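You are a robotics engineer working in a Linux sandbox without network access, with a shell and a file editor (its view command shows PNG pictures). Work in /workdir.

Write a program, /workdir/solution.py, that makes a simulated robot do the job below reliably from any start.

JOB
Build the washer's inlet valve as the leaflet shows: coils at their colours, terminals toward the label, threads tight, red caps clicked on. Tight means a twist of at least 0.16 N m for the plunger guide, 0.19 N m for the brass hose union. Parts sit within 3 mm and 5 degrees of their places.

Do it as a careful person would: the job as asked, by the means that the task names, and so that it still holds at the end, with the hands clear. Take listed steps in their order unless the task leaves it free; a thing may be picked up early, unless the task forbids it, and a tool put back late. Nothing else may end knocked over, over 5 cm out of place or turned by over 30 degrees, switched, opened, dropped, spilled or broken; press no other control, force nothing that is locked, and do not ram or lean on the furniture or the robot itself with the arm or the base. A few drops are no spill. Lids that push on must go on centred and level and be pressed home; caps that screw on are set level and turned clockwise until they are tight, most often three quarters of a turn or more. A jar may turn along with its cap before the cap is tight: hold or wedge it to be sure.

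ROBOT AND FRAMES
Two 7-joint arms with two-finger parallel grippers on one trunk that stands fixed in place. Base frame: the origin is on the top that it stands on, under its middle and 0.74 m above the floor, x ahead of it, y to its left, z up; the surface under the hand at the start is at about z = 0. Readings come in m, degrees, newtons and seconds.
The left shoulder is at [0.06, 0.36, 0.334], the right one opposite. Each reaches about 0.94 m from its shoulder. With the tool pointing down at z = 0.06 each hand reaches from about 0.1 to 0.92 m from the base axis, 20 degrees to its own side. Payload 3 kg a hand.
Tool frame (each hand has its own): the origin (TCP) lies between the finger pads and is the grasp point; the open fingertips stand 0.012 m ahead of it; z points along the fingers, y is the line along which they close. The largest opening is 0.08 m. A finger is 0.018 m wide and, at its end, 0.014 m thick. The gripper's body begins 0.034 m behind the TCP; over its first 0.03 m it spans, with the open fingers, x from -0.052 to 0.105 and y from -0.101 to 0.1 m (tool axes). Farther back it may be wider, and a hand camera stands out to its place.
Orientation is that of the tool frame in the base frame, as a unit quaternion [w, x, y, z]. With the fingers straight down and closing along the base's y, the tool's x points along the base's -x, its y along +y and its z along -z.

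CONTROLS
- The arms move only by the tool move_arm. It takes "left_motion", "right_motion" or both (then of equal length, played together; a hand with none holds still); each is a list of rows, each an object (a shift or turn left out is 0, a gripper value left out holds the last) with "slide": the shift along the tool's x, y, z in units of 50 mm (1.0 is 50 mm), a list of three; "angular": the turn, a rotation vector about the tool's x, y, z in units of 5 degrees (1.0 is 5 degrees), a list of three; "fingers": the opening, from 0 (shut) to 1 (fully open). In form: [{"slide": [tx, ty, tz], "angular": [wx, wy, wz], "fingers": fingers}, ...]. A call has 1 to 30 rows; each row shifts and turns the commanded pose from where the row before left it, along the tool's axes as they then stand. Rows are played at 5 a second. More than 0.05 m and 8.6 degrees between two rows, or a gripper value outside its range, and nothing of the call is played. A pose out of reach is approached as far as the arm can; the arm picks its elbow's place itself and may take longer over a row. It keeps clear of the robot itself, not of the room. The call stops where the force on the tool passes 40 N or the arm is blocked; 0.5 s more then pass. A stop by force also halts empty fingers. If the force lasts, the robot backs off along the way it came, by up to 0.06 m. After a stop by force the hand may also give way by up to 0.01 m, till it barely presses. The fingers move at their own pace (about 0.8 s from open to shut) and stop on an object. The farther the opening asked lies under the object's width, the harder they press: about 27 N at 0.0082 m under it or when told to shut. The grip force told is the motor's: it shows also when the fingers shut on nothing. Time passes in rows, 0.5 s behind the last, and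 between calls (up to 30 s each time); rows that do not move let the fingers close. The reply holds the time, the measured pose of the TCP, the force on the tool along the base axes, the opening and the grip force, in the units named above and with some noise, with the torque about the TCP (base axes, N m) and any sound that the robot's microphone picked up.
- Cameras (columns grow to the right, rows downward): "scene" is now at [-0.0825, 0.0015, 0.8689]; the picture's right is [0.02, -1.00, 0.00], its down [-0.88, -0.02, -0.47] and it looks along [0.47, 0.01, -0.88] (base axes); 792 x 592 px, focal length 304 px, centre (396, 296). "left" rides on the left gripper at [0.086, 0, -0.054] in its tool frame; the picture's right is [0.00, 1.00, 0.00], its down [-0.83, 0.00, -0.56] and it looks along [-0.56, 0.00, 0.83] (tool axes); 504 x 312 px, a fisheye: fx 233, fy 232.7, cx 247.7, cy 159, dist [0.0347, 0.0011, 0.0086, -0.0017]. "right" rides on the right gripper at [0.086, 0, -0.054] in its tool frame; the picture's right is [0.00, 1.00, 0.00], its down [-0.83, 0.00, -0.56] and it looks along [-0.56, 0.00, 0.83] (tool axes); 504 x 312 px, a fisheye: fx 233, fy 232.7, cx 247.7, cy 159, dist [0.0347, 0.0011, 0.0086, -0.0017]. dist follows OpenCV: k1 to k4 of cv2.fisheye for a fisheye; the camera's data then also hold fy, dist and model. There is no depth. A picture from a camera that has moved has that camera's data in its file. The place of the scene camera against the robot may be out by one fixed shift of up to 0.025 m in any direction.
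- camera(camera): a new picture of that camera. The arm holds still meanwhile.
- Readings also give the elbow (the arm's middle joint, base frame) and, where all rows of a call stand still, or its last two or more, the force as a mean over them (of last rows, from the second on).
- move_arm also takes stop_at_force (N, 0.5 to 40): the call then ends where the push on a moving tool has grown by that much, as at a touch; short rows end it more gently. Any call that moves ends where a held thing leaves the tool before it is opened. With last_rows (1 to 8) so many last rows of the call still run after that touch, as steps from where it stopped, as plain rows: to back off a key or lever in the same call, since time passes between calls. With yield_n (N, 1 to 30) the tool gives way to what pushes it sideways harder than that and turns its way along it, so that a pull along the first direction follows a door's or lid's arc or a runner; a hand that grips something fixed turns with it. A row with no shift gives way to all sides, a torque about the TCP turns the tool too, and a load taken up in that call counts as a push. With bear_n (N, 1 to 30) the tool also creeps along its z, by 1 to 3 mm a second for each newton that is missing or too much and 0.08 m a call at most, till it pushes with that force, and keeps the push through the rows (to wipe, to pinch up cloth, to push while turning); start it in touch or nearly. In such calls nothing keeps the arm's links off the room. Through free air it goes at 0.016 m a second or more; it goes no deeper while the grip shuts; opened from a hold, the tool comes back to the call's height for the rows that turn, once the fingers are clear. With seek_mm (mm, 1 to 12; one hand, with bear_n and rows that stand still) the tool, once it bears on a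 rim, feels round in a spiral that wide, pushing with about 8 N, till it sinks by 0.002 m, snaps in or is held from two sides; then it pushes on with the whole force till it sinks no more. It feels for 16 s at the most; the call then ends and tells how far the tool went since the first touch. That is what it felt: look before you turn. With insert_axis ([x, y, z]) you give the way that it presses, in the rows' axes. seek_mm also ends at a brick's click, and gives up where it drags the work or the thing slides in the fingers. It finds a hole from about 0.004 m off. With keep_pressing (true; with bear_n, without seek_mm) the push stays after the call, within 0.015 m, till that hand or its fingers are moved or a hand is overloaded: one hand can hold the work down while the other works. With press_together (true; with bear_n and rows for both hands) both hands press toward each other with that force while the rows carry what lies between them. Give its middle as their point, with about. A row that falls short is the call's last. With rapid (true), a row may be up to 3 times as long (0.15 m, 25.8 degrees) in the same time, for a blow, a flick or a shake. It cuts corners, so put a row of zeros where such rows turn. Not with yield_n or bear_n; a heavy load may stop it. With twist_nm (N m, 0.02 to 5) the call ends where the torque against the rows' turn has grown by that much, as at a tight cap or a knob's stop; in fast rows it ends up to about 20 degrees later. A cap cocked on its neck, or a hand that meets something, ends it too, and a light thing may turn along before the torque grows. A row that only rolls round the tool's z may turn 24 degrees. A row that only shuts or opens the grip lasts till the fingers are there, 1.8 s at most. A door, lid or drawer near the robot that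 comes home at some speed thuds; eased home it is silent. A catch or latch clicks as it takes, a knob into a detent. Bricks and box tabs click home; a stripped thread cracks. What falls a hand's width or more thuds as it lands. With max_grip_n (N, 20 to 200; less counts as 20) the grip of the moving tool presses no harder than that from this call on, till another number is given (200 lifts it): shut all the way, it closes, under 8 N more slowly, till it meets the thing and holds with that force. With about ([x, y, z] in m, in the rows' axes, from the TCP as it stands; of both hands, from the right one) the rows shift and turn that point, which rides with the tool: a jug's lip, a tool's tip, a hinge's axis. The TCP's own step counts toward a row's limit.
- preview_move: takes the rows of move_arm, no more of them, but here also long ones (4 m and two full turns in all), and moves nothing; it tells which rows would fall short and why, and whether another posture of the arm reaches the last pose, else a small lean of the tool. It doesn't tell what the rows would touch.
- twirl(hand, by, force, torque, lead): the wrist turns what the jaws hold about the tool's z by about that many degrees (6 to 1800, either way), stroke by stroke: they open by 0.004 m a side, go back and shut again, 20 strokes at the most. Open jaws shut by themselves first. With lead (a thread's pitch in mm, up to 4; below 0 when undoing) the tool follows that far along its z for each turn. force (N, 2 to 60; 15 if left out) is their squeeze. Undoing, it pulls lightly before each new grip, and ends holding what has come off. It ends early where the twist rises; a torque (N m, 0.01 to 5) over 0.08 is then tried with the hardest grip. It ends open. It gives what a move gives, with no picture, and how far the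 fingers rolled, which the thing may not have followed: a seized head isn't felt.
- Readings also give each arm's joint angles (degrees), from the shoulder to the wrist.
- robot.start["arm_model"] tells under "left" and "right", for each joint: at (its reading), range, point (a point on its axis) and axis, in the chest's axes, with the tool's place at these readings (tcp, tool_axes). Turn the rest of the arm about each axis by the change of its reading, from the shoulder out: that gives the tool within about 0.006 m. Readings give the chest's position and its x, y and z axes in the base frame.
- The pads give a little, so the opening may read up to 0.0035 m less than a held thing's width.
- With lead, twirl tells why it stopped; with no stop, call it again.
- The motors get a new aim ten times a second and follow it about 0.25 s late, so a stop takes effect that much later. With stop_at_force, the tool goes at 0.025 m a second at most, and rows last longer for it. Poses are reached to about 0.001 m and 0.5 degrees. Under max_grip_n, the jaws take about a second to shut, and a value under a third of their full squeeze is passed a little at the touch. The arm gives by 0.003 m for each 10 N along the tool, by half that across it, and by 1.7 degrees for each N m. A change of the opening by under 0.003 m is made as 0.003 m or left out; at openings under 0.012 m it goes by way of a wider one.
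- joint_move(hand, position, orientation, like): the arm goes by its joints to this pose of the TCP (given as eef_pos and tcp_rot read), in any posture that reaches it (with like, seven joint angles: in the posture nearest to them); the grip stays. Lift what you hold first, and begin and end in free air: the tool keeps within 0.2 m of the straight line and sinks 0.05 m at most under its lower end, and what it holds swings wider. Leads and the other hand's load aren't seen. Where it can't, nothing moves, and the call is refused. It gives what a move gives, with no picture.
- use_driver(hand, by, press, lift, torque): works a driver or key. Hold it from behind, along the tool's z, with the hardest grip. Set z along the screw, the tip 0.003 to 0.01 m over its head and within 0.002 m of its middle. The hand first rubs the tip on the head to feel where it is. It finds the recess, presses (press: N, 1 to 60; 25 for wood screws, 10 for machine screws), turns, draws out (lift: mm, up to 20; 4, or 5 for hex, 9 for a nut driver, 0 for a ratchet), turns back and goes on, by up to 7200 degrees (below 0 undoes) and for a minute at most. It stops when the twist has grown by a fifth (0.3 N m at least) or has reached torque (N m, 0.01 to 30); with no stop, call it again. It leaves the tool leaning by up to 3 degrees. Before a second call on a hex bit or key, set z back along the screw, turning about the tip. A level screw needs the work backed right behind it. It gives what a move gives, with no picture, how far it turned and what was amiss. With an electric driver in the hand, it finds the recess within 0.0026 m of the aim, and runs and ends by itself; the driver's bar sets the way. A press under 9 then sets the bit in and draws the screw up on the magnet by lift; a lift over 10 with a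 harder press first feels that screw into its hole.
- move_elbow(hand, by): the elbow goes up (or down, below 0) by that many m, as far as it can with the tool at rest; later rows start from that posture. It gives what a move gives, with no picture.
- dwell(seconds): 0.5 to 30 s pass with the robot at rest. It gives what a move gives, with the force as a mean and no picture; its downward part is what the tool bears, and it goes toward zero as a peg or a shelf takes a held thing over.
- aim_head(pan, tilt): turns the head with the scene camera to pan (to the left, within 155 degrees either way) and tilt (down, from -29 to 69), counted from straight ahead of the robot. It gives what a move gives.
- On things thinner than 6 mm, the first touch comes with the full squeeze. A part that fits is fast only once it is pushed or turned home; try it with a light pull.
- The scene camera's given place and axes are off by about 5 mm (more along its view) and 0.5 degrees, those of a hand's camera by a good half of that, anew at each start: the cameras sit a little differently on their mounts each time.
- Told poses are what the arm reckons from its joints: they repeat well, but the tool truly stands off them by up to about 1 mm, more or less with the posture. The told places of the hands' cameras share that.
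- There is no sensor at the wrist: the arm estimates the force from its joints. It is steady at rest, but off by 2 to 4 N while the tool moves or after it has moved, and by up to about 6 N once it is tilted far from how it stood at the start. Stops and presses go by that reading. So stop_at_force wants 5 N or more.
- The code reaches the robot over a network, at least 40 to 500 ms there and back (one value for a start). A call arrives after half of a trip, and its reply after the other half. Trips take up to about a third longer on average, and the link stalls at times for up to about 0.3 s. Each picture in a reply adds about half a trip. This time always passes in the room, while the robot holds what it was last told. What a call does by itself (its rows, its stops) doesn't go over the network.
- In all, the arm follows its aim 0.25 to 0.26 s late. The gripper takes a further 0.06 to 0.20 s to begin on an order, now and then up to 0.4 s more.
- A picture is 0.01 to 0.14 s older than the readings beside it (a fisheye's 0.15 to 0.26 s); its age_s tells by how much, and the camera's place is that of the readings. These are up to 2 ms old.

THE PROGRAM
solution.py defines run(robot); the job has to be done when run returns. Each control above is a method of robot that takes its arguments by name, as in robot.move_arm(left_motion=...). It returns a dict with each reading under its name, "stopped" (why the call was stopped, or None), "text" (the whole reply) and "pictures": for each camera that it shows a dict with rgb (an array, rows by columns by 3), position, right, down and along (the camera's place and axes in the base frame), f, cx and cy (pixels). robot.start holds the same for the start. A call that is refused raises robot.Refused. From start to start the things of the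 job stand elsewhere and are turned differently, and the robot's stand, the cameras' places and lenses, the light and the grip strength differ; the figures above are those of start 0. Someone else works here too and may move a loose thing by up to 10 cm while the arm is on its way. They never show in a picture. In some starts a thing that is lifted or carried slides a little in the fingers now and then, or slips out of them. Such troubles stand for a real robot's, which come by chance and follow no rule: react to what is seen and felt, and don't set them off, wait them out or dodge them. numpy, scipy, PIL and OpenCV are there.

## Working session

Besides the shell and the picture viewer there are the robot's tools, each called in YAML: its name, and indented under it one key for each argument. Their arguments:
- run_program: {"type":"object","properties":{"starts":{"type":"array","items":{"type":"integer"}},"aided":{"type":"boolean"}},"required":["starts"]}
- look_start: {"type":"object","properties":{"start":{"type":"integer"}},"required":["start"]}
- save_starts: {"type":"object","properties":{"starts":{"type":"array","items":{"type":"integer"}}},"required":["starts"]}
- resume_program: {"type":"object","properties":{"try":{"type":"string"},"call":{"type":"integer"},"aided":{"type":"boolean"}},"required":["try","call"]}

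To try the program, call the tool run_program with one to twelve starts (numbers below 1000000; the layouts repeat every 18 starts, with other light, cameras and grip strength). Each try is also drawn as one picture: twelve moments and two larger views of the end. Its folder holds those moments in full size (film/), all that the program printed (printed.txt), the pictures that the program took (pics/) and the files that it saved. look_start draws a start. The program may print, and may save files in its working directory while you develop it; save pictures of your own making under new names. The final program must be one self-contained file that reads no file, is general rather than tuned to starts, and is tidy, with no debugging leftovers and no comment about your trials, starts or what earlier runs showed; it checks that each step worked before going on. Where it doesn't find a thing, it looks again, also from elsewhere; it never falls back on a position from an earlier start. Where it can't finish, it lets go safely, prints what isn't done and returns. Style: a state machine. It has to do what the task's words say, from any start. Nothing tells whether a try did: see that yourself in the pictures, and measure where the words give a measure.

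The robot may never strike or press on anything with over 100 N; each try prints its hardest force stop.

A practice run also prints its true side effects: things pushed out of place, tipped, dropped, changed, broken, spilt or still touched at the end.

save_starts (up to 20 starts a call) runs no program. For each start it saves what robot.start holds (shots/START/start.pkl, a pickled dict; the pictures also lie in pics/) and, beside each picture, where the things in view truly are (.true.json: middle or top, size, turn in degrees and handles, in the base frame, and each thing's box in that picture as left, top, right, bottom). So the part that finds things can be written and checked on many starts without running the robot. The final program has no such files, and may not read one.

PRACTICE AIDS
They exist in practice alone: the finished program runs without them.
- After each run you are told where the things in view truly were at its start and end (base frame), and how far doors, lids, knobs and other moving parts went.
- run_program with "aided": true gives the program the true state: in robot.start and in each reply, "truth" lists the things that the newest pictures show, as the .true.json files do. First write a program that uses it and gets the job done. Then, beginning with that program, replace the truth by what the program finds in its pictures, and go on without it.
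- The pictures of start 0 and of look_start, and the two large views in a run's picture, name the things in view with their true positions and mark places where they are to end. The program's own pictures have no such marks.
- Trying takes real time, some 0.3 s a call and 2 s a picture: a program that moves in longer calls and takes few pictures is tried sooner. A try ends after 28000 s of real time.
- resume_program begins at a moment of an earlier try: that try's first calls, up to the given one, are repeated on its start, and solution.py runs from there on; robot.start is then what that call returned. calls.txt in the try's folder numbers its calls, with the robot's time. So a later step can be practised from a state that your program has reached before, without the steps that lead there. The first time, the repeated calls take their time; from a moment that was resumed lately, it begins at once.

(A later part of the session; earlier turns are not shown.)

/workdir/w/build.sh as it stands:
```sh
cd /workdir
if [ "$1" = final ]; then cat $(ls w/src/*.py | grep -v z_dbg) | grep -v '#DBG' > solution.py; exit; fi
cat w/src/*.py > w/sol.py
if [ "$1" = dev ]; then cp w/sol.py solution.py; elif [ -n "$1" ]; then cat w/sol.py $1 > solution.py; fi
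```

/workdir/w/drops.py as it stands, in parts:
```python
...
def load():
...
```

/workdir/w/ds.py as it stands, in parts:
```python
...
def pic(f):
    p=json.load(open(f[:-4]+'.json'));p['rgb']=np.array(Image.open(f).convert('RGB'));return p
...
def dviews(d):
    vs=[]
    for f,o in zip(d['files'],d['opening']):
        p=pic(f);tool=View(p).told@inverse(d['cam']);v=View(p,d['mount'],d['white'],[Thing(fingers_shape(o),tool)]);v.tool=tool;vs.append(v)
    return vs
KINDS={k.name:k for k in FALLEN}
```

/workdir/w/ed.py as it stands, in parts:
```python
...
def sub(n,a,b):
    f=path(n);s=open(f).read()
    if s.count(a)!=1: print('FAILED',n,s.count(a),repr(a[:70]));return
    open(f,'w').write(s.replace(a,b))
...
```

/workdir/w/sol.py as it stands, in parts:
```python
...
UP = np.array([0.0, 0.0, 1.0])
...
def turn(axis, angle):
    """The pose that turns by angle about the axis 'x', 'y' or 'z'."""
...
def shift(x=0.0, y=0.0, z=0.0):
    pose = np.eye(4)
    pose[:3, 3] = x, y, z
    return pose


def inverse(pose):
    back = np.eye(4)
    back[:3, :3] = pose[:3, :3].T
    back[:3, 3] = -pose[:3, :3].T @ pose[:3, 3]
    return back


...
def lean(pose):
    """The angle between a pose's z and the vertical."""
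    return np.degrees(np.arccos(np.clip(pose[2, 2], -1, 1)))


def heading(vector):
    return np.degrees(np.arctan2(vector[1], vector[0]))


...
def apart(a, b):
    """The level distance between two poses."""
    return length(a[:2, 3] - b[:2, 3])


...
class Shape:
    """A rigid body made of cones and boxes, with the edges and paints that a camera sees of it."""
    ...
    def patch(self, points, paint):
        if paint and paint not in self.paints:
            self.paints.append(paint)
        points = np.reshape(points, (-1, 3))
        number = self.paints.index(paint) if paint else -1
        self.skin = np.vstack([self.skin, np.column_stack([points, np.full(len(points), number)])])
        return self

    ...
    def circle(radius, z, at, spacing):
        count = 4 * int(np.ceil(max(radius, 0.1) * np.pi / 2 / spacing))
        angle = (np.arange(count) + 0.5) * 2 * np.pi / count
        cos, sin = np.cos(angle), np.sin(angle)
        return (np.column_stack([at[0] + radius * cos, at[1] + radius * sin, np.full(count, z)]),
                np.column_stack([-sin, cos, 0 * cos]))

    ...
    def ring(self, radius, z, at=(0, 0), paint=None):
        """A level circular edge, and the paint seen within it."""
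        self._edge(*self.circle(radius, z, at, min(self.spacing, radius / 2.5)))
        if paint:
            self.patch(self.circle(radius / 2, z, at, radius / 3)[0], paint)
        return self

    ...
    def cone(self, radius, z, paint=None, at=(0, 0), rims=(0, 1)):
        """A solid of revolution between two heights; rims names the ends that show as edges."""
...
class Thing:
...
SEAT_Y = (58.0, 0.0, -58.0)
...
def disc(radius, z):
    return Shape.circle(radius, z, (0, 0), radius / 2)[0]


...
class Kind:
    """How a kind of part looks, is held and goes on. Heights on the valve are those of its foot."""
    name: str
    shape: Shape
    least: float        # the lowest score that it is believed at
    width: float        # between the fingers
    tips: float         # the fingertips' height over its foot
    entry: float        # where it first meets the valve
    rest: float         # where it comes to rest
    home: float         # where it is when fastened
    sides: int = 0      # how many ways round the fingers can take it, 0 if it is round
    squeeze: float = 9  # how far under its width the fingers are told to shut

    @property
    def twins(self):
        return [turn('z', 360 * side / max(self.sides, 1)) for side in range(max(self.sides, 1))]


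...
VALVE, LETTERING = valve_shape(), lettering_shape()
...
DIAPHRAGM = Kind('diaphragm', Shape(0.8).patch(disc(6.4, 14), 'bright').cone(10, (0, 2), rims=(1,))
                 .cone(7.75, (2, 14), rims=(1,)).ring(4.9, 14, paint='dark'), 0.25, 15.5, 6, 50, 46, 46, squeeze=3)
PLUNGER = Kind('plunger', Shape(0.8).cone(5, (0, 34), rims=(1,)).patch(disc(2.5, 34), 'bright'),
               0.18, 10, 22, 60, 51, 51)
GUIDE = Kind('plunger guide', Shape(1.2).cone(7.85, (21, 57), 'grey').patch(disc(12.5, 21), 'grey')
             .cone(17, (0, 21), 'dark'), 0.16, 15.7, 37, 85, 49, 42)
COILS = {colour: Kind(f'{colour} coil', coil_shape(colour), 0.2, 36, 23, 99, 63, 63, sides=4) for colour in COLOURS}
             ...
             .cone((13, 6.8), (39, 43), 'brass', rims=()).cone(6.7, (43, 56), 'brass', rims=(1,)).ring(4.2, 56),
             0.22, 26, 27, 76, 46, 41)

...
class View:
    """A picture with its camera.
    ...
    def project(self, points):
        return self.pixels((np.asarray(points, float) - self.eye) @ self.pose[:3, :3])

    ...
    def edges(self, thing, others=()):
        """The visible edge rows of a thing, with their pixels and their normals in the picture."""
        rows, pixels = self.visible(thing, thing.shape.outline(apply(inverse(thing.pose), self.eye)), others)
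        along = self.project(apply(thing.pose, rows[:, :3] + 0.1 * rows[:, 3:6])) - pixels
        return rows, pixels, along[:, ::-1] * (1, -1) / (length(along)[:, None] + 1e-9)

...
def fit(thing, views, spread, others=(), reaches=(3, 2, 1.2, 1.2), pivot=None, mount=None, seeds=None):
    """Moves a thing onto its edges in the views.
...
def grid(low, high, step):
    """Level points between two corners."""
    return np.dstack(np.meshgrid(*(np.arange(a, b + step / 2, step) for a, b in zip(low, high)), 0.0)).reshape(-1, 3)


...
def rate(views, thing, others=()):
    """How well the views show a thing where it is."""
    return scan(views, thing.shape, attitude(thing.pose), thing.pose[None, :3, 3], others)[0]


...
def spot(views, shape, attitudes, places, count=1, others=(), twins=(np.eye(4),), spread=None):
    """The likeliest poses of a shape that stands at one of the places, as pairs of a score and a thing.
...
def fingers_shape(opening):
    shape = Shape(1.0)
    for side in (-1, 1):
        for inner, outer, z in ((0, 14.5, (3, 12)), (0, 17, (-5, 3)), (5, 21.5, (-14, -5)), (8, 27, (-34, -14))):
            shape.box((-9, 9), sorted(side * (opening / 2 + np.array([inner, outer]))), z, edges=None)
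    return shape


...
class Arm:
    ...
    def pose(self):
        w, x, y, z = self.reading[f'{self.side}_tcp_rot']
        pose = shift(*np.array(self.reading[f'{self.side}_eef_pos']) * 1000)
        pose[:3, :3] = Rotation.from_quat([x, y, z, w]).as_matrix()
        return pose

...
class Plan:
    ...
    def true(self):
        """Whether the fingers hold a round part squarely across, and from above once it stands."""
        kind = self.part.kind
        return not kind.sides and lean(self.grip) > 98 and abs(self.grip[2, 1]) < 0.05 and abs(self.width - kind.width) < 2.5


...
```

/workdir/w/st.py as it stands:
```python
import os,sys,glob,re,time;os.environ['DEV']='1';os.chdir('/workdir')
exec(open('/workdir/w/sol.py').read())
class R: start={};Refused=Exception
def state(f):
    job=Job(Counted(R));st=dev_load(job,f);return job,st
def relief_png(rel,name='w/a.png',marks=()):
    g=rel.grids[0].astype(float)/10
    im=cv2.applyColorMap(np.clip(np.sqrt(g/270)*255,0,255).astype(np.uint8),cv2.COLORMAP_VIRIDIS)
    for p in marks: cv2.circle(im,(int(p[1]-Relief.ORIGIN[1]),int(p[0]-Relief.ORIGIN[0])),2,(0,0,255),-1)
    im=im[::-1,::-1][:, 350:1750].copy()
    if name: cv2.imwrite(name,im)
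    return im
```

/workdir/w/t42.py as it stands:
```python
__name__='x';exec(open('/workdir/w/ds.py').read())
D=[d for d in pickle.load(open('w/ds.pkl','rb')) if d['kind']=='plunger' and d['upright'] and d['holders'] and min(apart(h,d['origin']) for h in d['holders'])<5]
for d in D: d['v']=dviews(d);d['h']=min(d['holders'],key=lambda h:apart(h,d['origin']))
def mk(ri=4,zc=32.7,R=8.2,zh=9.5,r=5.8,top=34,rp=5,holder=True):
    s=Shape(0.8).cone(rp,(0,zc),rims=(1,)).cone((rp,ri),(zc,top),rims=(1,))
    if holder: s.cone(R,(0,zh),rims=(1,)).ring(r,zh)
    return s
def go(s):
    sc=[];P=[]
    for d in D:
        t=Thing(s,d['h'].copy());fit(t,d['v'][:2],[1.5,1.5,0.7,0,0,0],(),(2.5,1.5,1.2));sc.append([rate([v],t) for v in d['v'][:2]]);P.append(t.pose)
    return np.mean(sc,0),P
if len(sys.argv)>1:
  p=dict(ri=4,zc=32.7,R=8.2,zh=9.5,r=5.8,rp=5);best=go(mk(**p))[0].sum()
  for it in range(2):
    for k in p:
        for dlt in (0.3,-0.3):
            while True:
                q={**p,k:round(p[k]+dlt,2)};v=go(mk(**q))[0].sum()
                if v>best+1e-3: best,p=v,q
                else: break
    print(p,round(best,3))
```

```bash
cd /workdir; cat > w/t45.py <<'E'
import sys;sys.argv=sys.argv[:1];exec(open('/workdir/w/t42.py').read())
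np.set_printoptions(precision=1)
comb=mk(ri=4.1,zc=32.8,R=8.8,zh=10,r=6.3);cham=mk(ri=4.1,zc=32.8,holder=False);H=Shape().cone(8.5,(0,10))
hold=Shape(0.8).cone(8.8,(0,10)).ring(6.3,10).cone(5,(0,32.8),rims=())
for d in D:
    v=d['v'];R=turn('z',-heading(np.cross(v[1].tool[:3,1],UP)))[:3,:3];row=[]
    for s in(PLUNGER.shape.bare,cham,comb,hold):
        for w in ([v[0]],[v[1]]):
            sc,t=spot(w,s,[np.eye(4)],d['h'][:3,3]+grid((-6,-6),(6,6),0.5),1,[],spread=(1.5,1.5,0,0,0,0))[0]
            row.append((R@(t.pose-d['h'])[:3,3])[0])
    print(d['run'],d['n'],f"tilt {180-lean(v[1].tool):3.0f}",' | '.join(f'{a:5.1f}{b:5.1f}' for a,b in zip(row[::2],row[1::2])),' origin',(R@(d['origin']-d['h'])[:3,3]))
E
python3 w/t45.py
```

```text
043_start24 137 tilt   0  -0.4  2.3 |   0.6  1.1 |   0.6  1.1 |   0.2  0.2  origin [-0.1 -0.1 -0.3]
043_start24 159 tilt   1  -0.1 -0.3 |   1.0  1.3 |   0.7 -0.1 |   0.1 -0.1  origin [ 0.1 -0.2 -0.2]
043_start24 184 tilt   0  -0.2  2.0 |   0.8  0.7 |   0.8  0.8 |   0.2 -1.1  origin [ 0.3 -0.  -0.7]
043_start25 286 tilt   0   0.2 -0.1 |   1.3  1.6 |   1.4  1.6 |  -0.2 -0.2  origin [ 0.3 -1.3 -0.3]
043_start25 308 tilt   0   0.3  0.3 |   1.3  1.9 |   1.1  1.9 |   0.2 -0.0  origin [ 0.3 -1.4 -0.1]
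043_start25 330 tilt  22   0.6  1.1 |   1.3  2.1 |   0.3  0.5 |   0.4  0.7  origin [ 0.5 -0.1  0.9]
043_start26 164 tilt  12  -0.3 -0.1 |   0.6  1.1 |   0.4  1.1 |  -0.2  0.1  origin [-0.5  0.   0.4]
043_start26 186 tilt   0  -1.8  6.8 |  -0.5 -0.2 |  -2.3 -0.3 |  -2.3 -2.7  origin [-1.8  0.1 -0. ]
043_start26 214 tilt  12  -2.5 -1.9 |  -1.6 -0.6 |  -2.9 -2.9 |  -0.6 -2.3  origin [-2.7  0.3  0.9]
043_start27 134 tilt   0  -0.8 -0.5 |   0.3  1.1 |  -0.2 -0.8 |  -0.6 -0.8  origin [-0.9 -1.1  0.2]
043_start27 178 tilt  12   0.2  0.3 |   1.1  1.5 |   0.4  1.1 |   0.2  0.1  origin [-0.1 -0.9  0.4]
043_start27 200 tilt  22   0.0 -0.1 |   0.7  0.7 |  -0.2  0.8 |  -0.1 -0.3  origin [-0.1 -1.3  0. ]
046_start0 107 tilt   0  -0.8  2.2 |   0.1  1.6 |  -0.5  1.3 |  -0.8  0.9  origin [-0.9 -0.1  0.3]
046_start7 47 tilt  12   0.3  0.1 |   1.2  1.3 |  -0.5  1.2 |  -0.7 -0.5  origin [ 0.  -0.5  0.2]
049_start13 101 tilt   0  -2.3 -1.6 |  -1.1 -0.1 |  -1.6  0.1 |  -2.2 -1.4  origin [-2.5  0.6  0.4]
050_start11 153 tilt   0   0.1  0.4 |   1.3  1.9 |   1.3  2.2 |  -0.4 -0.3  origin [-0.2 -1.3  0.3]
050_start11 199 tilt   0   0.4  1.0 |   1.5  2.5 |   1.0  2.5 |  -0.0  0.9  origin [-0.  -0.6  0.6]
050_start11 227 tilt  12   0.1  0.2 |   1.0  1.3 |   0.5 -0.2 |  -0.1 -0.0  origin [ 0.  -0.9  0.2]
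050_start28 160 tilt   0  -0.1  0.7 |   1.0  1.8 |   0.0  1.8 |  -0.1  0.5  origin [-0.1 -0.5  0.1]
050_start28 197 tilt   0  -0.5 -0.7 |   0.6  0.9 |   0.5 -0.6 |  -0.5 -0.4  origin [-0.2 -0.4 -0.4]
050_start28 219 tilt   0  -0.2 -1.2 |   0.8  0.4 |  -0.7 -1.6 |  -0.7 -1.5  origin [ 0.6 -0.9 -1.1]
050_start28 241 tilt   0  -0.8  2.1 |   0.2  1.0 |   0.0  1.0 |  -0.9 -0.7  origin [-0.7  0.4  0.1]
051_start29 186 tilt   0   1.2  1.3 |   2.4  3.1 |   1.2  3.1 |   1.0  1.2  origin [ 0.9 -0.1  0.3]
051_start29 208 tilt   0  -0.0  1.0 |   1.1  2.5 |  -0.1  2.4 |  -0.2  0.5  origin [-0.4  0.2  0.7]
051_start29 241 tilt  12   0.1  2.4 |   0.9  1.3 |  -0.1 -0.5 |  -0.1 -0.3  origin [ 0.  -0.2  0. ]
051_start30 191 tilt   0  -1.7 -0.9 |  -0.6  0.8 |  -1.0  0.8 |  -1.4 -1.5  origin [-2.1  0.7  0.7]
051_start30 213 tilt   0  -1.6 -1.2 |  -0.4  0.4 |  -0.6  0.5 |  -1.2 -1.5  origin [-1.7  0.6  0.3]
051_start30 235 tilt  12  -1.7 -1.4 |  -0.8 -0.2 |  -1.3 -0.0 |  -2.0 -2.4  origin [-2.  -0.6  0.6]
051_start31 162 tilt  12   0.5  0.7 |   1.5  1.9 |   1.6  2.0 |   1.5  0.6  origin [0.4 0.2 0.3]
051_start31 186 tilt   1   0.4  0.2 |   1.5  1.8 |   0.2  1.8 |   0.1 -0.1  origin [ 0.3 -1.4  0. ]
051_start31 212 tilt  12   0.5  0.6 |   1.3  1.8 |   1.2  1.8 |   0.8  0.5  origin [ 0.2 -1.8  0.5]
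051_start32 134 tilt   0  -0.8 -1.1 |   0.3  0.5 |  -0.7  0.7 |  -0.7 -1.4  origin [-0.8 -1.5 -0.2]
051_start32 180 tilt  12  -0.7 -1.3 |   0.7 -0.1 |  -0.6 -0.8 |  -0.6 -1.1  origin [-0.7 -0.9 -0.6]
051_start32 202 tilt  22  -0.5 -0.5 |   0.7  0.3 |   0.0  0.1 |  -0.1 -0.4  origin [-0.7 -1.1  0.3]
051_start33 233 tilt  12   0.5  0.1 |   1.5  1.2 |  -0.3  1.2 |   1.7  0.1  origin [ 0.6  0.1 -0.5]
051_start33 255 tilt  22   0.8  0.5 |   1.5  1.4 |   1.1  0.4 |   0.4  0.4  origin [ 2.3 -0.2  0.3]
051_start33 310 tilt  40  -0.0  0.3 |   0.4  0.7 |   0.2  0.0 |   0.6  1.3  origin [ 0.1 -0.1  0.2]
051_start34 135 tilt  12  -0.1  0.2 |   0.7  1.4 |   0.1 -0.1 |  -0.1 -0.1  origin [-0.1 -0.   0.3]
051_start34 157 tilt  32   0.1  0.3 |   0.4  0.9 |  -0.2  0.2 |  -0.2  0.1  origin [ 0.1 -0.   0.4]
051_start34 179 tilt  40   0.2  0.5 |   0.6  1.1 |  -0.3  0.3 |  -0.1  0.1  origin [ 0.3 -0.3 -0.2]
```

```bash
cd /workdir; python3 - <<'E'
import json,glob
for t in json.load(open(glob.glob('shots/4/*scene*.true.json')[0] if glob.glob('shots/4/*scene*.true.json') else glob.glob('shots/4/pics/*scene*.true.json')[0])):
    print({k:v for k,v in t.items() if k!='box'})
E
cat > w/t46.py <<'E'
import sys;sys.argv=sys.argv[:1];exec(open('/workdir/w/t42.py').read())
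np.set_printoptions(precision=2)
out=[]
for d in D:
    if not d['check']: continue
    p=pic(d['check']);tool=View(p).told@inverse(d['cam']);v=View(p,d['mount'],d['white'],[Thing(fingers_shape(60),tool)])
    valve=Thing(VALVE,d['valve']);fit(valve,[v],[.5,.5,.3,0,0,.15],(),(2,1.5,1.2))
    y=min(SEAT_Y,key=lambda y:apart(valve.pose@shift(y=y),d['target']));due=valve.pose@shift(0,y,51)
    dia=Thing(DIAPHRAGM.shape,shift(z=-5)@due);row=[]
    for s in(PLUNGER.shape.bare,mk(ri=4.1,zc=32.8,holder=False),mk(ri=4,zc=33,holder=False)):
        t=Thing(s,due);fit(t,[v],[0.3,0.3,3,0,0,0],[valve,dia]);row+=[(t.pose-due)[2,3],rate([v],t,[valve,dia])]
    t=Thing(DIAPHRAGM.shape,dia.pose);fit(t,[v],[0.3,0.3,3,0,0,0],[valve,Thing(PLUNGER.shape,due)]);row+=[(t.pose-dia.pose)[2,3]]
    out.append(row)
out=np.array(out);print(len(out),np.median(out,0),out.std(0))
E
python3 w/t46.py
```

```text
35 [-0.35  0.69  0.87  0.64  0.74  0.64  0.85] [1.07 0.14 1.18 0.13 1.13 0.13 1.72]Traceback (most recent call last):
  File "<stdin>", line 3, in <module>
AttributeError: 'str' object has no attribute 'items'
```

```bash
cd /workdir; for f in runs/0[2-5]*/log.txt; do awk -v r=$(echo $f | cut -d/ -f2) '/^== /{p=$0} /^dropped|^####/{inj=1} /^!! .*(slipped|not in the fingers|left the)/{print r, inj?"INJ":"", substr(p,1,150), "|", $0; inj=0}' $f; done | cut -c1-250 | sed 's/cost [0-9]* //; s/aside.*q3 [-0-9.]*//' | head -50; grep -n "pad" /workdir/w/*.md /workdir/w/notes* 2>/dev/null | head
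```

```text
034_start1  == [123] diaphragm t263 left at [213.5 269.9   4. ] yaw -30>-30 tilt 40  | !! INSERT: the part slipped out of the fingers
034_start1  == [144] diaphragm t301 left at [168.1 262.3   4. ] yaw -30>-30 tilt 40  | !! INSERT: the part slipped out of the fingers
034_start15  == [52] clamp bar t119 right at [ 471.2 -526.4   14. ] yaw -92>-0 tilt 0  | !! SET_DOWN: the part slipped out of the fingers
041_start20  == [68] diaphragm t162 right at [254.5 237.2   4. ] yaw 120>120 tilt 0  | !! INSERT: the part slipped out of the fingers
041_start20  == [106] diaphragm t226 left at [208.5 238.6   4. ] yaw -30>-30 tilt 32  | !! INSERT: the part slipped out of the fingers
043_start25  == [68] diaphragm t144 left at [270.6 255.8   4. ] lean 0>0 yaw -30>-30 tilt 22>22  | !! GRASP: the diaphragm is not in the fingers
043_start25  == [100] diaphragm t221 left at [270.5 255.5  -0.6] lean 0>0 yaw -30>-30 tilt 22>22  | !! GRASP: the part slipped out of the fingers
043_start25  == [132] diaphragm t300 left at [266.7 255.9  -0.2] lean 0>0 yaw -30>-30 tilt 22>22  | !! GRASP: the part slipped out of the fingers
043_start25  == [208] diaphragm t12 right at [263.9 257.4  -2.3] lean 0>0 yaw 0>0 tilt 12>12  | !! GRASP: the part slipped out of the fingers
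043_start26  == [530] blue coil t1109 left at [ 249.  -259.6    4. ] lean 0>0 yaw -87>-90 tilt -0>-0  | !! INSERT: the part slipped out of the fingers
043_start26  == [588] green coil t417 right at [ 173.1 -252.7    4. ] lean 0>0 yaw -1>0 tilt 47>47  | !! SET_DOWN: the part slipped out of the fingers
046_start6 INJ == [83] red cap t196 left at [ 468.2 -157.     8.9] lean 92>20 yaw -59>-60 tilt -10>62  | !! SET_DOWN: the part slipped out of the fingers
049_start13 INJ == [49] plunger t97 left at [338.3 217.5   4. ] lean 0>0 yaw -45>-45 tilt 12>12  | !! GRASP: the part slipped out of the fingers
051_start29  == [88] diaphragm t217 right at [288.  294.8   4. ] lean 0>0 yaw 45>45 tilt -0>-0  | !! GRASP: the diaphragm is not in the fingers
051_start31  == [234] plunger guide t423 right at [ 375.8 -209.6    4. ] lean 0>0 yaw 30>30 tilt -0>-0  | !! INSERT: the part slipped out of the fingers
051_start33  == [116] diaphragm t240 right at [ 227.1 -203.7    4. ] lean 0>0 yaw 45>45 tilt 32>32  | !! INSERT: the diaphragm is not in the fingers
```

```bash
cd /workdir; python3 - <<'E'
import pickle,cv2,numpy as np
D=pickle.load(open('w/ds.pkl','rb'))
fs=[]
for k,i in (('blue coil',2),('green coil',5),('yellow coil',7),('clamp bar',20),('diaphragm',30),('hose union',2),('strainer',3),('flow limiter',9)):
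    d=[d for d in D if d['kind']==k and d['upright']][i];fs+=[d['files'][1],d['files'][3]]
ims=[cv2.resize(cv2.imread(f)[::-1,::-1][10:210,150:360],None,fx=2,fy=2,interpolation=cv2.INTER_CUBIC) for f in fs]
ims=[np.clip((i/np.percentile(i,99.5))**0.7*250,0,255).astype(np.uint8) for i in ims]
cv2.imwrite('w/a.png',np.vstack([np.hstack(ims[i:i+4]) for i in range(0,16,4)]))
E
```

```text
Traceback (most recent call last):
  File "<stdin>", line 5, in <module>
IndexError: list index out of range
```

View /workdir/w/a.png

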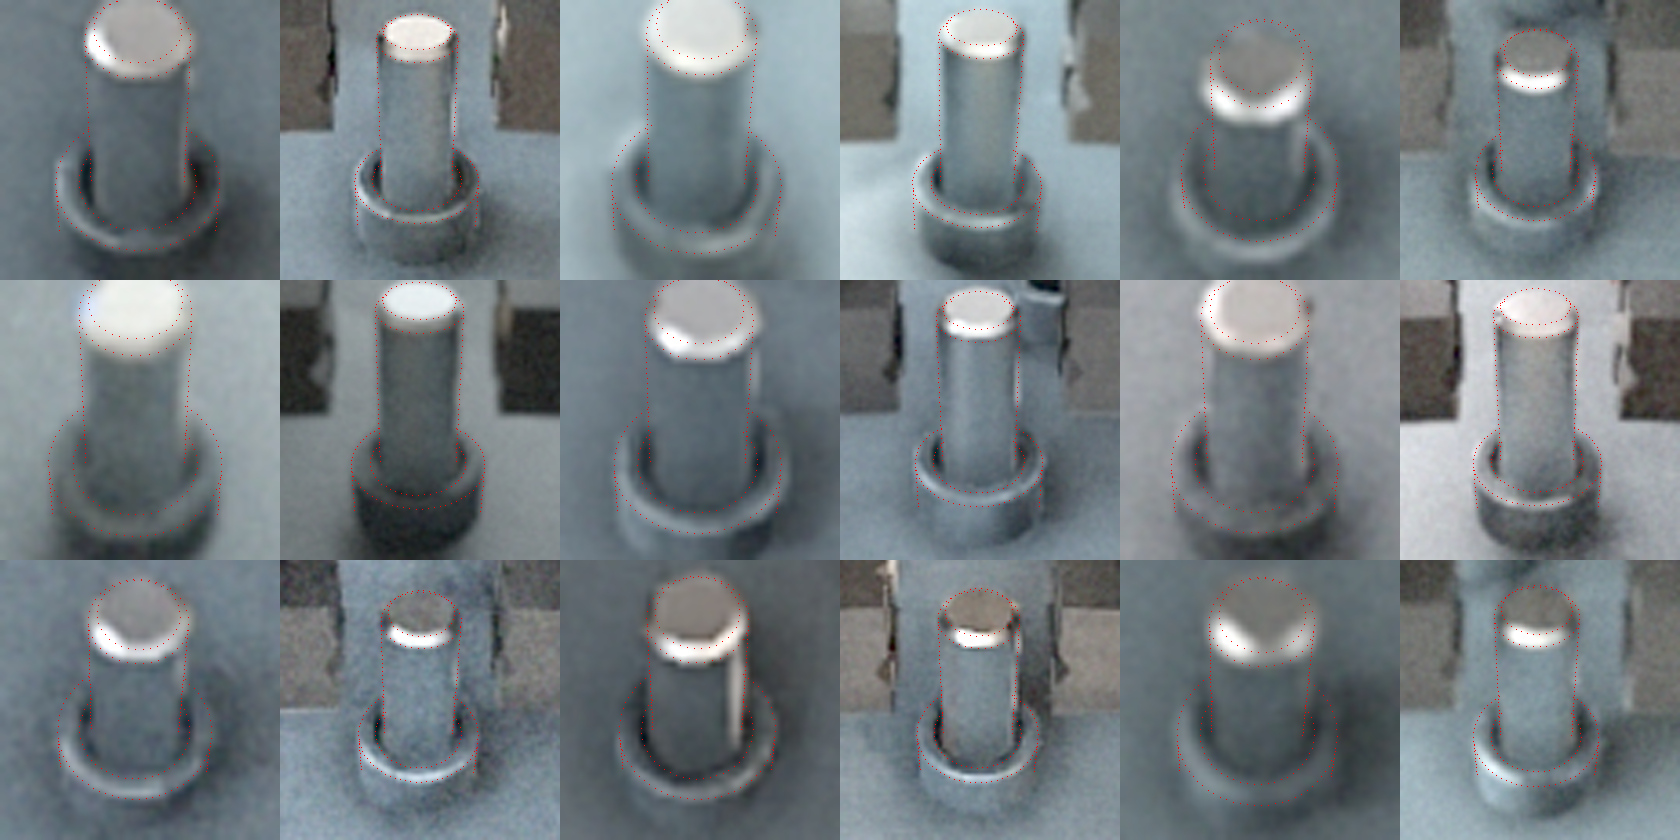

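```bash
cd /workdir; python3 - <<'E'
import pickle,cv2,numpy as np
D=pickle.load(open('w/ds.pkl','rb'))
fs=[]
for k,i in (('blue coil',2),('green coil',5),('yellow coil',7),('clamp bar',20),('diaphragm',30),('hose union',2),('strainer',3),('flow limiter',9)):
    L=[d for d in D if d['kind']==k and d['upright'] and len(d['files'])>3];d=L[i%len(L)];fs+=[d['files'][1],d['files'][3]]
ims=[cv2.resize(cv2.imread(f)[::-1,::-1][10:210,150:360],None,fx=1.8,fy=1.8,interpolation=cv2.INTER_CUBIC) for f in fs]
ims=[np.clip((i/np.percentile(i,99.5))**0.7*250,0,255).astype(np.uint8) for i in ims]
cv2.imwrite('w/b.png',np.vstack([np.hstack(ims[i:i+4]) for i in range(0,16,4)]))
E
```

```text
(no output)
```

View /workdir/w/b.png

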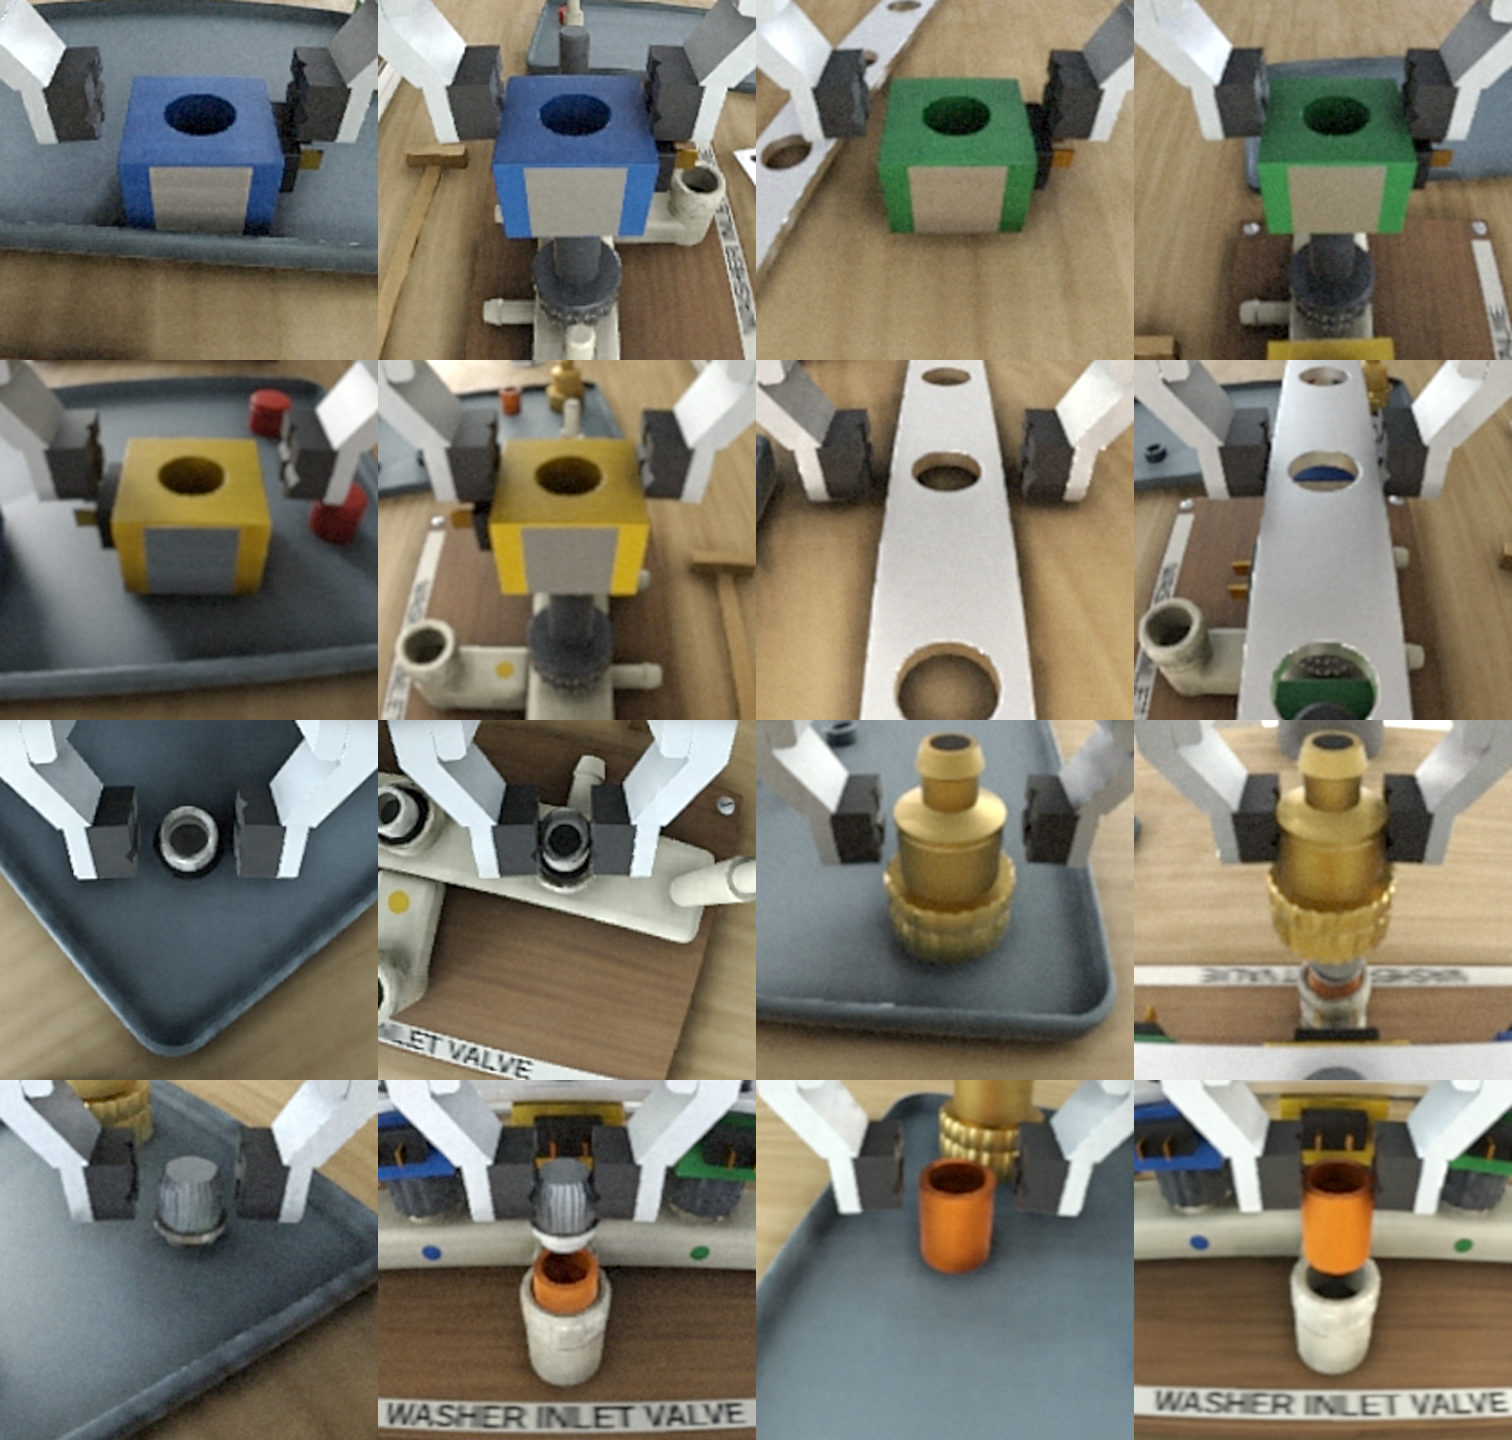

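```bash
cd /workdir/w; cat ed.py; python3 - <<'E'
from ed import *
sub('c',"""    squeeze: float = 9  # how far under its width the fingers are told to shut
""","""    squeeze: float = 9  # how far under its width the fingers are told to shut
    deeper: float = 0   # how much farther down the fingertips go where they have the room
""")
sub('c',"""Shape(0.8).cone(5, (0, 34), rims=(1,)).patch(disc(2.5, 34), 'bright'),
               0.18, 10, 22, 60, 51, 51)""","""Shape(0.8).cone(5, (0, 33.4), rims=(1,)).cone((5, 4.1), (33.4, 34.6), rims=(1,))
               .patch(disc(2.5, 34.6), 'bright'), 0.18, 10, 22, 60, 51, 51, deeper=8)""")
sub('c',"0.16, 15.7, 37, 85, 49, 42)","0.16, 15.7, 37, 85, 49, 42, deeper=11)")
sub('c',"0.22, 26, 27, 76, 46, 41)","0.22, 26, 27, 76, 46, 41, deeper=4.5)")
E
bash build.sh; cd ..; cat > w/t47.py <<'E'
__name__='x';exec(open('/workdir/w/ds.py').read())
say=lambda *a:None
D=[d for d in pickle.load(open('w/ds.pkl','rb')) if d['upright'] and d['kind'] in sys.argv[1:]]
out=collections.defaultdict(list)
for d in D:
    k=KINDS[d['kind']];vs=dviews(d);t=Thing(k.shape,d['origin'])
    if k is PLUNGER:
        t=spot(vs[:1],k.shape.bare,[np.eye(4)],d['origin'][:3,3]*(1,1,0)+4*UP+grid((-6,-6),(6,6),1),1,[],spread=(1.5,1.5,0,0,0,0))[0][1];t=Thing(k.shape,t.pose);fit(t,vs[:2],[1,1,.7,0,0,0],(),(2,1.5,1.2))
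    hold=inverse(vs[1].tool)@t.pose;hold[:3,:3],hold[1,3]=inverse(d['grip'])[:3,:3],inverse(d['grip'])[1,3]
    for i,v in enumerate(vs[2:4]):
        rs=np.arange(-(k.shape.height-k.tips+2)//1,4);res=[]
        for sh in(k.shape,k.shape.bare):
            sc=np.array([rate([v],Thing(sh,shift(z=r)@v.tool@hold)) for r in rs]);near=sc[np.abs(rs)<=1].max();res.append((sc[rs==0][0],near,sc.max(),rs[sc.argmax()]))
        out[k.name].append([r[1] for r in res])
        if any(abs(r[3])>1.5 and r[2]>1.25*r[0]+0.06 for r in res) or res[1][2]<0.3: print(d['run'],d['n'],k.name,i,f'tilt {180-lean(v.tool):.0f}','paint %.2f %.2f %.2f %3d'%res[0],'| edge %.2f %.2f %.2f %3d'%res[1],'| log',d['hands'][i][2])
for k,v in out.items(): print(k,len(v),np.percentile(v,[2,10,50],axis=0).T.round(2).tolist())
E
python3 w/t47.py plunger "plunger guide" diaphragm "red cap" strainer "hose union" "flow limiter"
```

```text
import glob
def path(n): return glob.glob(f'/workdir/w/src/{n}_*.py')[0]
def sub(n,a,b):
    f=path(n);s=open(f).read()
    if s.count(a)!=1: print('FAILED',n,s.count(a),repr(a[:70]));return
    open(f,'w').write(s.replace(a,b))
def tail(n,a,b):
    f=path(n);s=open(f).read();open(f,'w').write(s[:s.index(a)]+b)
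def between(n,a,z,b):
    f=path(n);s=open(f).read();i=s.index(a);j=s.index(z,i+1);open(f,'w').write(s[:i]+b+s[j:])
043_start24 69 diaphragm 1 tilt 0 paint 0.03 0.06 0.33  -5 | edge 0.12 0.20 0.63  -5 | log  0.3  0.  -4.7  0.   0.7  0. 
043_start24 586 red cap 1 tilt 2 paint 0.32 0.49 0.49   2 | edge 0.37 0.52 0.52   2 | log  0.4 -0.1  0.6  0.   0.7 -0. 
043_start25 330 plunger 1 tilt 21 paint 0.00 0.12 0.20  -2 | edge 0.62 0.62 0.62   0 | log  0.2  0.2  0.1  0.   0.5 -0. 
043_start25 789 strainer 0 tilt 0 paint 0.15 0.28 0.30   2 | edge 0.22 0.43 0.52   2 | log  0.3  0.1  1.7 -0.  -0.2 -0. 
043_start25 789 strainer 1 tilt 0 paint 0.15 0.43 0.50   2 | edge 0.16 0.44 0.51   2 | log  0.4 -0.2 -0.   0.  -0.3  0. 
043_start26 91 diaphragm 1 tilt 12 paint 0.00 0.31 0.33  -2 | edge 0.41 0.56 0.56  -1 | log -0.  -0.1 -0.2  0.  -0.9  0. 
043_start26 164 plunger 0 tilt 12 paint 0.06 0.09 0.11 -12 | edge 0.35 0.35 0.53  -8 | log  0.1  0.2  0.2 -0.   0.7 -0. 
043_start26 164 plunger 1 tilt 11 paint 0.00 0.00 0.11 -15 | edge 0.44 0.47 0.67  -7 | log  -0.3   0.1 -10.1  -0.    0.5  -0. 
043_start26 214 plunger 0 tilt 12 paint 0.00 0.06 0.10  -9 | edge 0.42 0.42 0.42   0 | log  0.4  0.  -2.6 -0.  -0.3 -0. 
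043_start26 214 plunger 1 tilt 12 paint 0.00 0.00 0.11 -12 | edge 0.17 0.23 0.53  -4 | log  0.7  0.3 -3.2 -0.  -0.4  0. 
043_start27 89 diaphragm 1 tilt 33 paint 0.22 0.23 0.28  -5 | edge 0.28 0.31 0.44 -10 | log  0.3 -0.2  0.1 -0.  -0.5  0. 
043_start27 178 plunger 0 tilt 12 paint 0.00 0.03 0.07  -4 | edge 0.31 0.37 0.37  -1 | log  0.3  0.3 -0.8  0.  -0.5  0. 
043_start27 178 plunger 1 tilt 13 paint 0.00 0.00 0.17  -4 | edge 0.71 0.74 0.74  -1 | log  0.7 -0.4 -1.2 -0.   0.7  0. 
043_start27 200 plunger 0 tilt 22 paint 0.06 0.06 0.06  -1 | edge 0.18 0.20 0.20   1 | log  0.3 -0.1  0.2  0.  -0.  -0. 
046_start7 47 plunger 0 tilt 12 paint 0.00 0.05 0.09  -2 | edge 0.28 0.34 0.34  -1 | log -0.1 -0.3 -0.1 -0.  -0.1 -0. 
050_start11 227 plunger 0 tilt 12 paint 0.00 0.00 0.11  -7 | edge 0.47 0.47 0.47   0 | log  0.6  0.2 -0.6 -0.  -0.1 -0. 
050_start11 227 plunger 1 tilt 12 paint 0.00 0.12 0.18  -2 | edge 0.77 0.77 0.77   0 | log  0.4 -0.  -0.6  0.   0.2  0. 
051_start29 88 diaphragm 0 tilt 0 paint 0.00 0.09 0.09  -1 | edge 0.23 0.23 0.23   0 | log -0.2 -0.2 -0.3  0.  -1.   0. 
051_start29 143 diaphragm 1 tilt 40 paint 0.43 0.47 0.61  -9 | edge 0.57 0.58 0.71  -7 | log  0.2  0.2 -9.7 -0.   0.4 -0. 
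051_start29 241 plunger 0 tilt 12 paint 0.00 0.00 0.06  -7 | edge 0.48 0.48 0.48   0 | log  0.3  0.3  0.2 -0.   0.1 -0. 
051_start29 241 plunger 1 tilt 12 paint 0.00 0.00 0.17  -3 | edge 0.69 0.69 0.69   0 | log  0.5  0.1 -0.4 -0.   0.1  0. 
051_start29 356 plunger guide 1 tilt 2 paint 0.08 0.10 0.10   1 | edge 0.12 0.16 0.16   1 | log -0.2 -0.1 -0.5  0.  -1.9 -0. 
051_start30 164 diaphragm 0 tilt 12 paint 0.23 0.30 0.40  -2 | edge 0.48 0.48 0.57  -3 | log -0.4  0.2 -2.4 -0.   0.6  0. 
051_start30 164 diaphragm 1 tilt 12 paint 0.00 0.13 0.19  -3 | edge 0.40 0.40 0.40  -2 | log  0.1  0.3 -0.1 -0.  -0.2  0. 
051_start30 235 plunger 1 tilt 12 paint 0.00 0.10 0.15  -2 | edge 0.66 0.66 0.66   0 | log  0.2  0.2  0.2 -0.   0.5  0. 
051_start30 437 plunger guide 1 tilt 2 paint 0.18 0.23 0.27   2 | edge 0.34 0.46 0.51   2 | log -0.1  0.2  0.1 -0.   0.1 -0. 
051_start31 89 diaphragm 1 tilt 11 paint 0.00 0.00 0.28  -5 | edge 0.23 0.33 0.49  -4 | log  0.3  0.  -3.9 -0.  -1.3  0. 
051_start31 162 plunger 0 tilt 12 paint 0.00 0.03 0.03   1 | edge 0.24 0.29 0.29  -1 | log  0.5  0.3 -0.6  0.  -0.2 -0. 
051_start31 212 plunger 1 tilt 12 paint 0.00 0.00 0.10  -3 | edge 0.53 0.53 0.53   0 | log  0.3 -0.5  0.1  0.  -0.3  0. 
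051_start31 234 plunger guide 0 tilt 0 paint 0.15 0.16 0.38 -19 | edge 0.25 0.26 0.51 -18 | log  0.3  0.1  0.2 -0.  -0.3 -0. 
051_start31 296 plunger guide 0 tilt 0 paint 0.15 0.15 0.15   0 | edge 0.28 0.28 0.28   0 | log -0.5  0.8  0.3 -0.  -1.6  0. 
051_start31 752 red cap 0 tilt 0 paint 0.29 0.48 0.48   2 | edge 0.33 0.51 0.51   2 | log  0.2  0.5  1.2 -0.  -1.1  0. 
051_start32 180 plunger 0 tilt 12 paint 0.00 0.00 0.05  -2 | edge 0.28 0.28 0.28   0 | log  0.5 -0.1 -0.6 -0.   0.1 -0. 
051_start32 180 plunger 1 tilt 12 paint 0.00 0.10 0.18  -2 | edge 0.66 0.66 0.66   0 | log  0.4  0.1 -0.5  0.   0.7  0. 
051_start32 202 plunger 0 tilt 22 paint 0.02 0.03 0.06 -12 | edge 0.11 0.15 0.16 -12 | log  0.2 -0.1  0.1 -0.   0.1 -0. 
051_start32 202 plunger 1 tilt 22 paint 0.00 0.00 0.14 -11 | edge 0.39 0.45 0.45  -1 | log  0.7  0.1 -2.5  0.   0.6 -0. 
051_start33 116 diaphragm 1 tilt 32 paint 0.00 0.00 0.04 -10 | edge 0.00 0.00 0.13 -10 | log -0.2 -0.1 -0.1 -0.   0.5  0. 
051_start33 211 diaphragm 1 tilt 0 paint 0.06 0.10 0.10   1 | edge 0.18 0.22 0.22  -1 | log -0.2 -0.2 -0.1 -0.  -0.8 -0. 
051_start33 233 plunger 1 tilt 12 paint 0.00 0.09 0.13  -7 | edge 0.55 0.55 0.55   0 | log  0.   0.1 -0.1  0.  -0.1  0. 
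051_start33 255 plunger 0 tilt 22 paint 0.00 0.00 0.09  -4 | edge 0.41 0.41 0.41   0 | log  0.6  0.6 -3.7 -0.  -1.4 -0. 
051_start33 255 plunger 1 tilt 23 paint 0.00 0.00 0.09 -12 | edge 0.35 0.37 0.37  -1 | log  0.1 -0.1  0.1 -0.   0.4  0. 
051_start33 310 plunger 1 tilt 40 paint 0.00 0.03 0.03   2 | edge 0.26 0.27 0.28   2 | log  0.1  0.   0.  -0.   0.5 -0. 
051_start34 68 diaphragm 1 tilt 22 paint 0.00 0.14 0.39  -5 | edge 0.44 0.50 0.53  -4 | log  0.3  0.3 -6.2  0.  -0.5 -0. 
051_start34 135 plunger 1 tilt 12 paint 0.00 0.00 0.06  -2 | edge 0.47 0.47 0.47   0 | log  0.2 -0.2  0.1 -0.   0.  -0. 
051_start34 157 plunger 1 tilt 32 paint 0.00 0.00 0.04  -3 | edge 0.16 0.24 0.31   2 | log  0.2  0.   0.1  0.  -0.2  0. 
051_start34 288 plunger guide 1 tilt 1 paint 0.22 0.25 0.31   3 | edge 0.37 0.42 0.53   3 | log  0.3  0.1  0.4  0.  -1.2  0. 
diaphragm 79 [[0.04, 0.18, 0.37], [0.21, 0.37, 0.53]]
plunger 75 [[0.0, 0.0, 0.25], [0.21, 0.3, 0.47]]
plunger guide 61 [[0.15, 0.19, 0.26], [0.26, 0.36, 0.49]]
red cap 37 [[0.42, 0.46, 0.52], [0.46, 0.49, 0.58]]
flow limiter 18 [[0.39, 0.41, 0.52], [0.59, 0.66, 0.72]]
strainer 17 [[0.3, 0.35, 0.43], [0.41, 0.44, 0.59]]
hose union 14 [[0.36, 0.36, 0.41], [0.43, 0.44, 0.52]]
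```

```bash
cd /workdir; cat > w/t48.py <<'E'
__name__='x';exec(open('/workdir/w/ds.py').read())
D={(d['run'],d['n']):d for d in pickle.load(open('w/ds.pkl','rb'))}
ims=[]
for key in (('043_start26',164),('043_start26',214),('043_start27',89),('051_start29',143),('051_start34',68),('051_start32',202)):
    d=D[key];k=KINDS[d['kind']];vs=dviews(d);hold=inverse(vs[1].tool)@d['origin']
    for v in vs[1:4]:
        t=Thing(k.shape,v.tool@hold);c=v.project(t.middle).astype(int);r=40;s=270/(2*r+1)
        im=cv2.getRectSubPix(v.rgb[...,::-1].astype(np.float32),(2*r+1,2*r+1),(float(c[0]),float(c[1])))
        im=cv2.resize(np.clip((im/np.percentile(im,99.5))**0.6*240,0,255).astype(np.uint8),(270,270),interpolation=cv2.INTER_CUBIC)
        for q in (v.edges(t,v.covers)[1]-(c-r)+0.5)*s-0.5: cv2.circle(im,(int(round(q[0])),int(round(q[1]))),0,(0,0,255),-1)
        ims.append(im[::-1,::-1])
cv2.imwrite('w/a.png',np.vstack([np.hstack(ims[i:i+6]) for i in range(0,len(ims),6)]))
E
python3 w/t48.py
```

```text
(no output)
```

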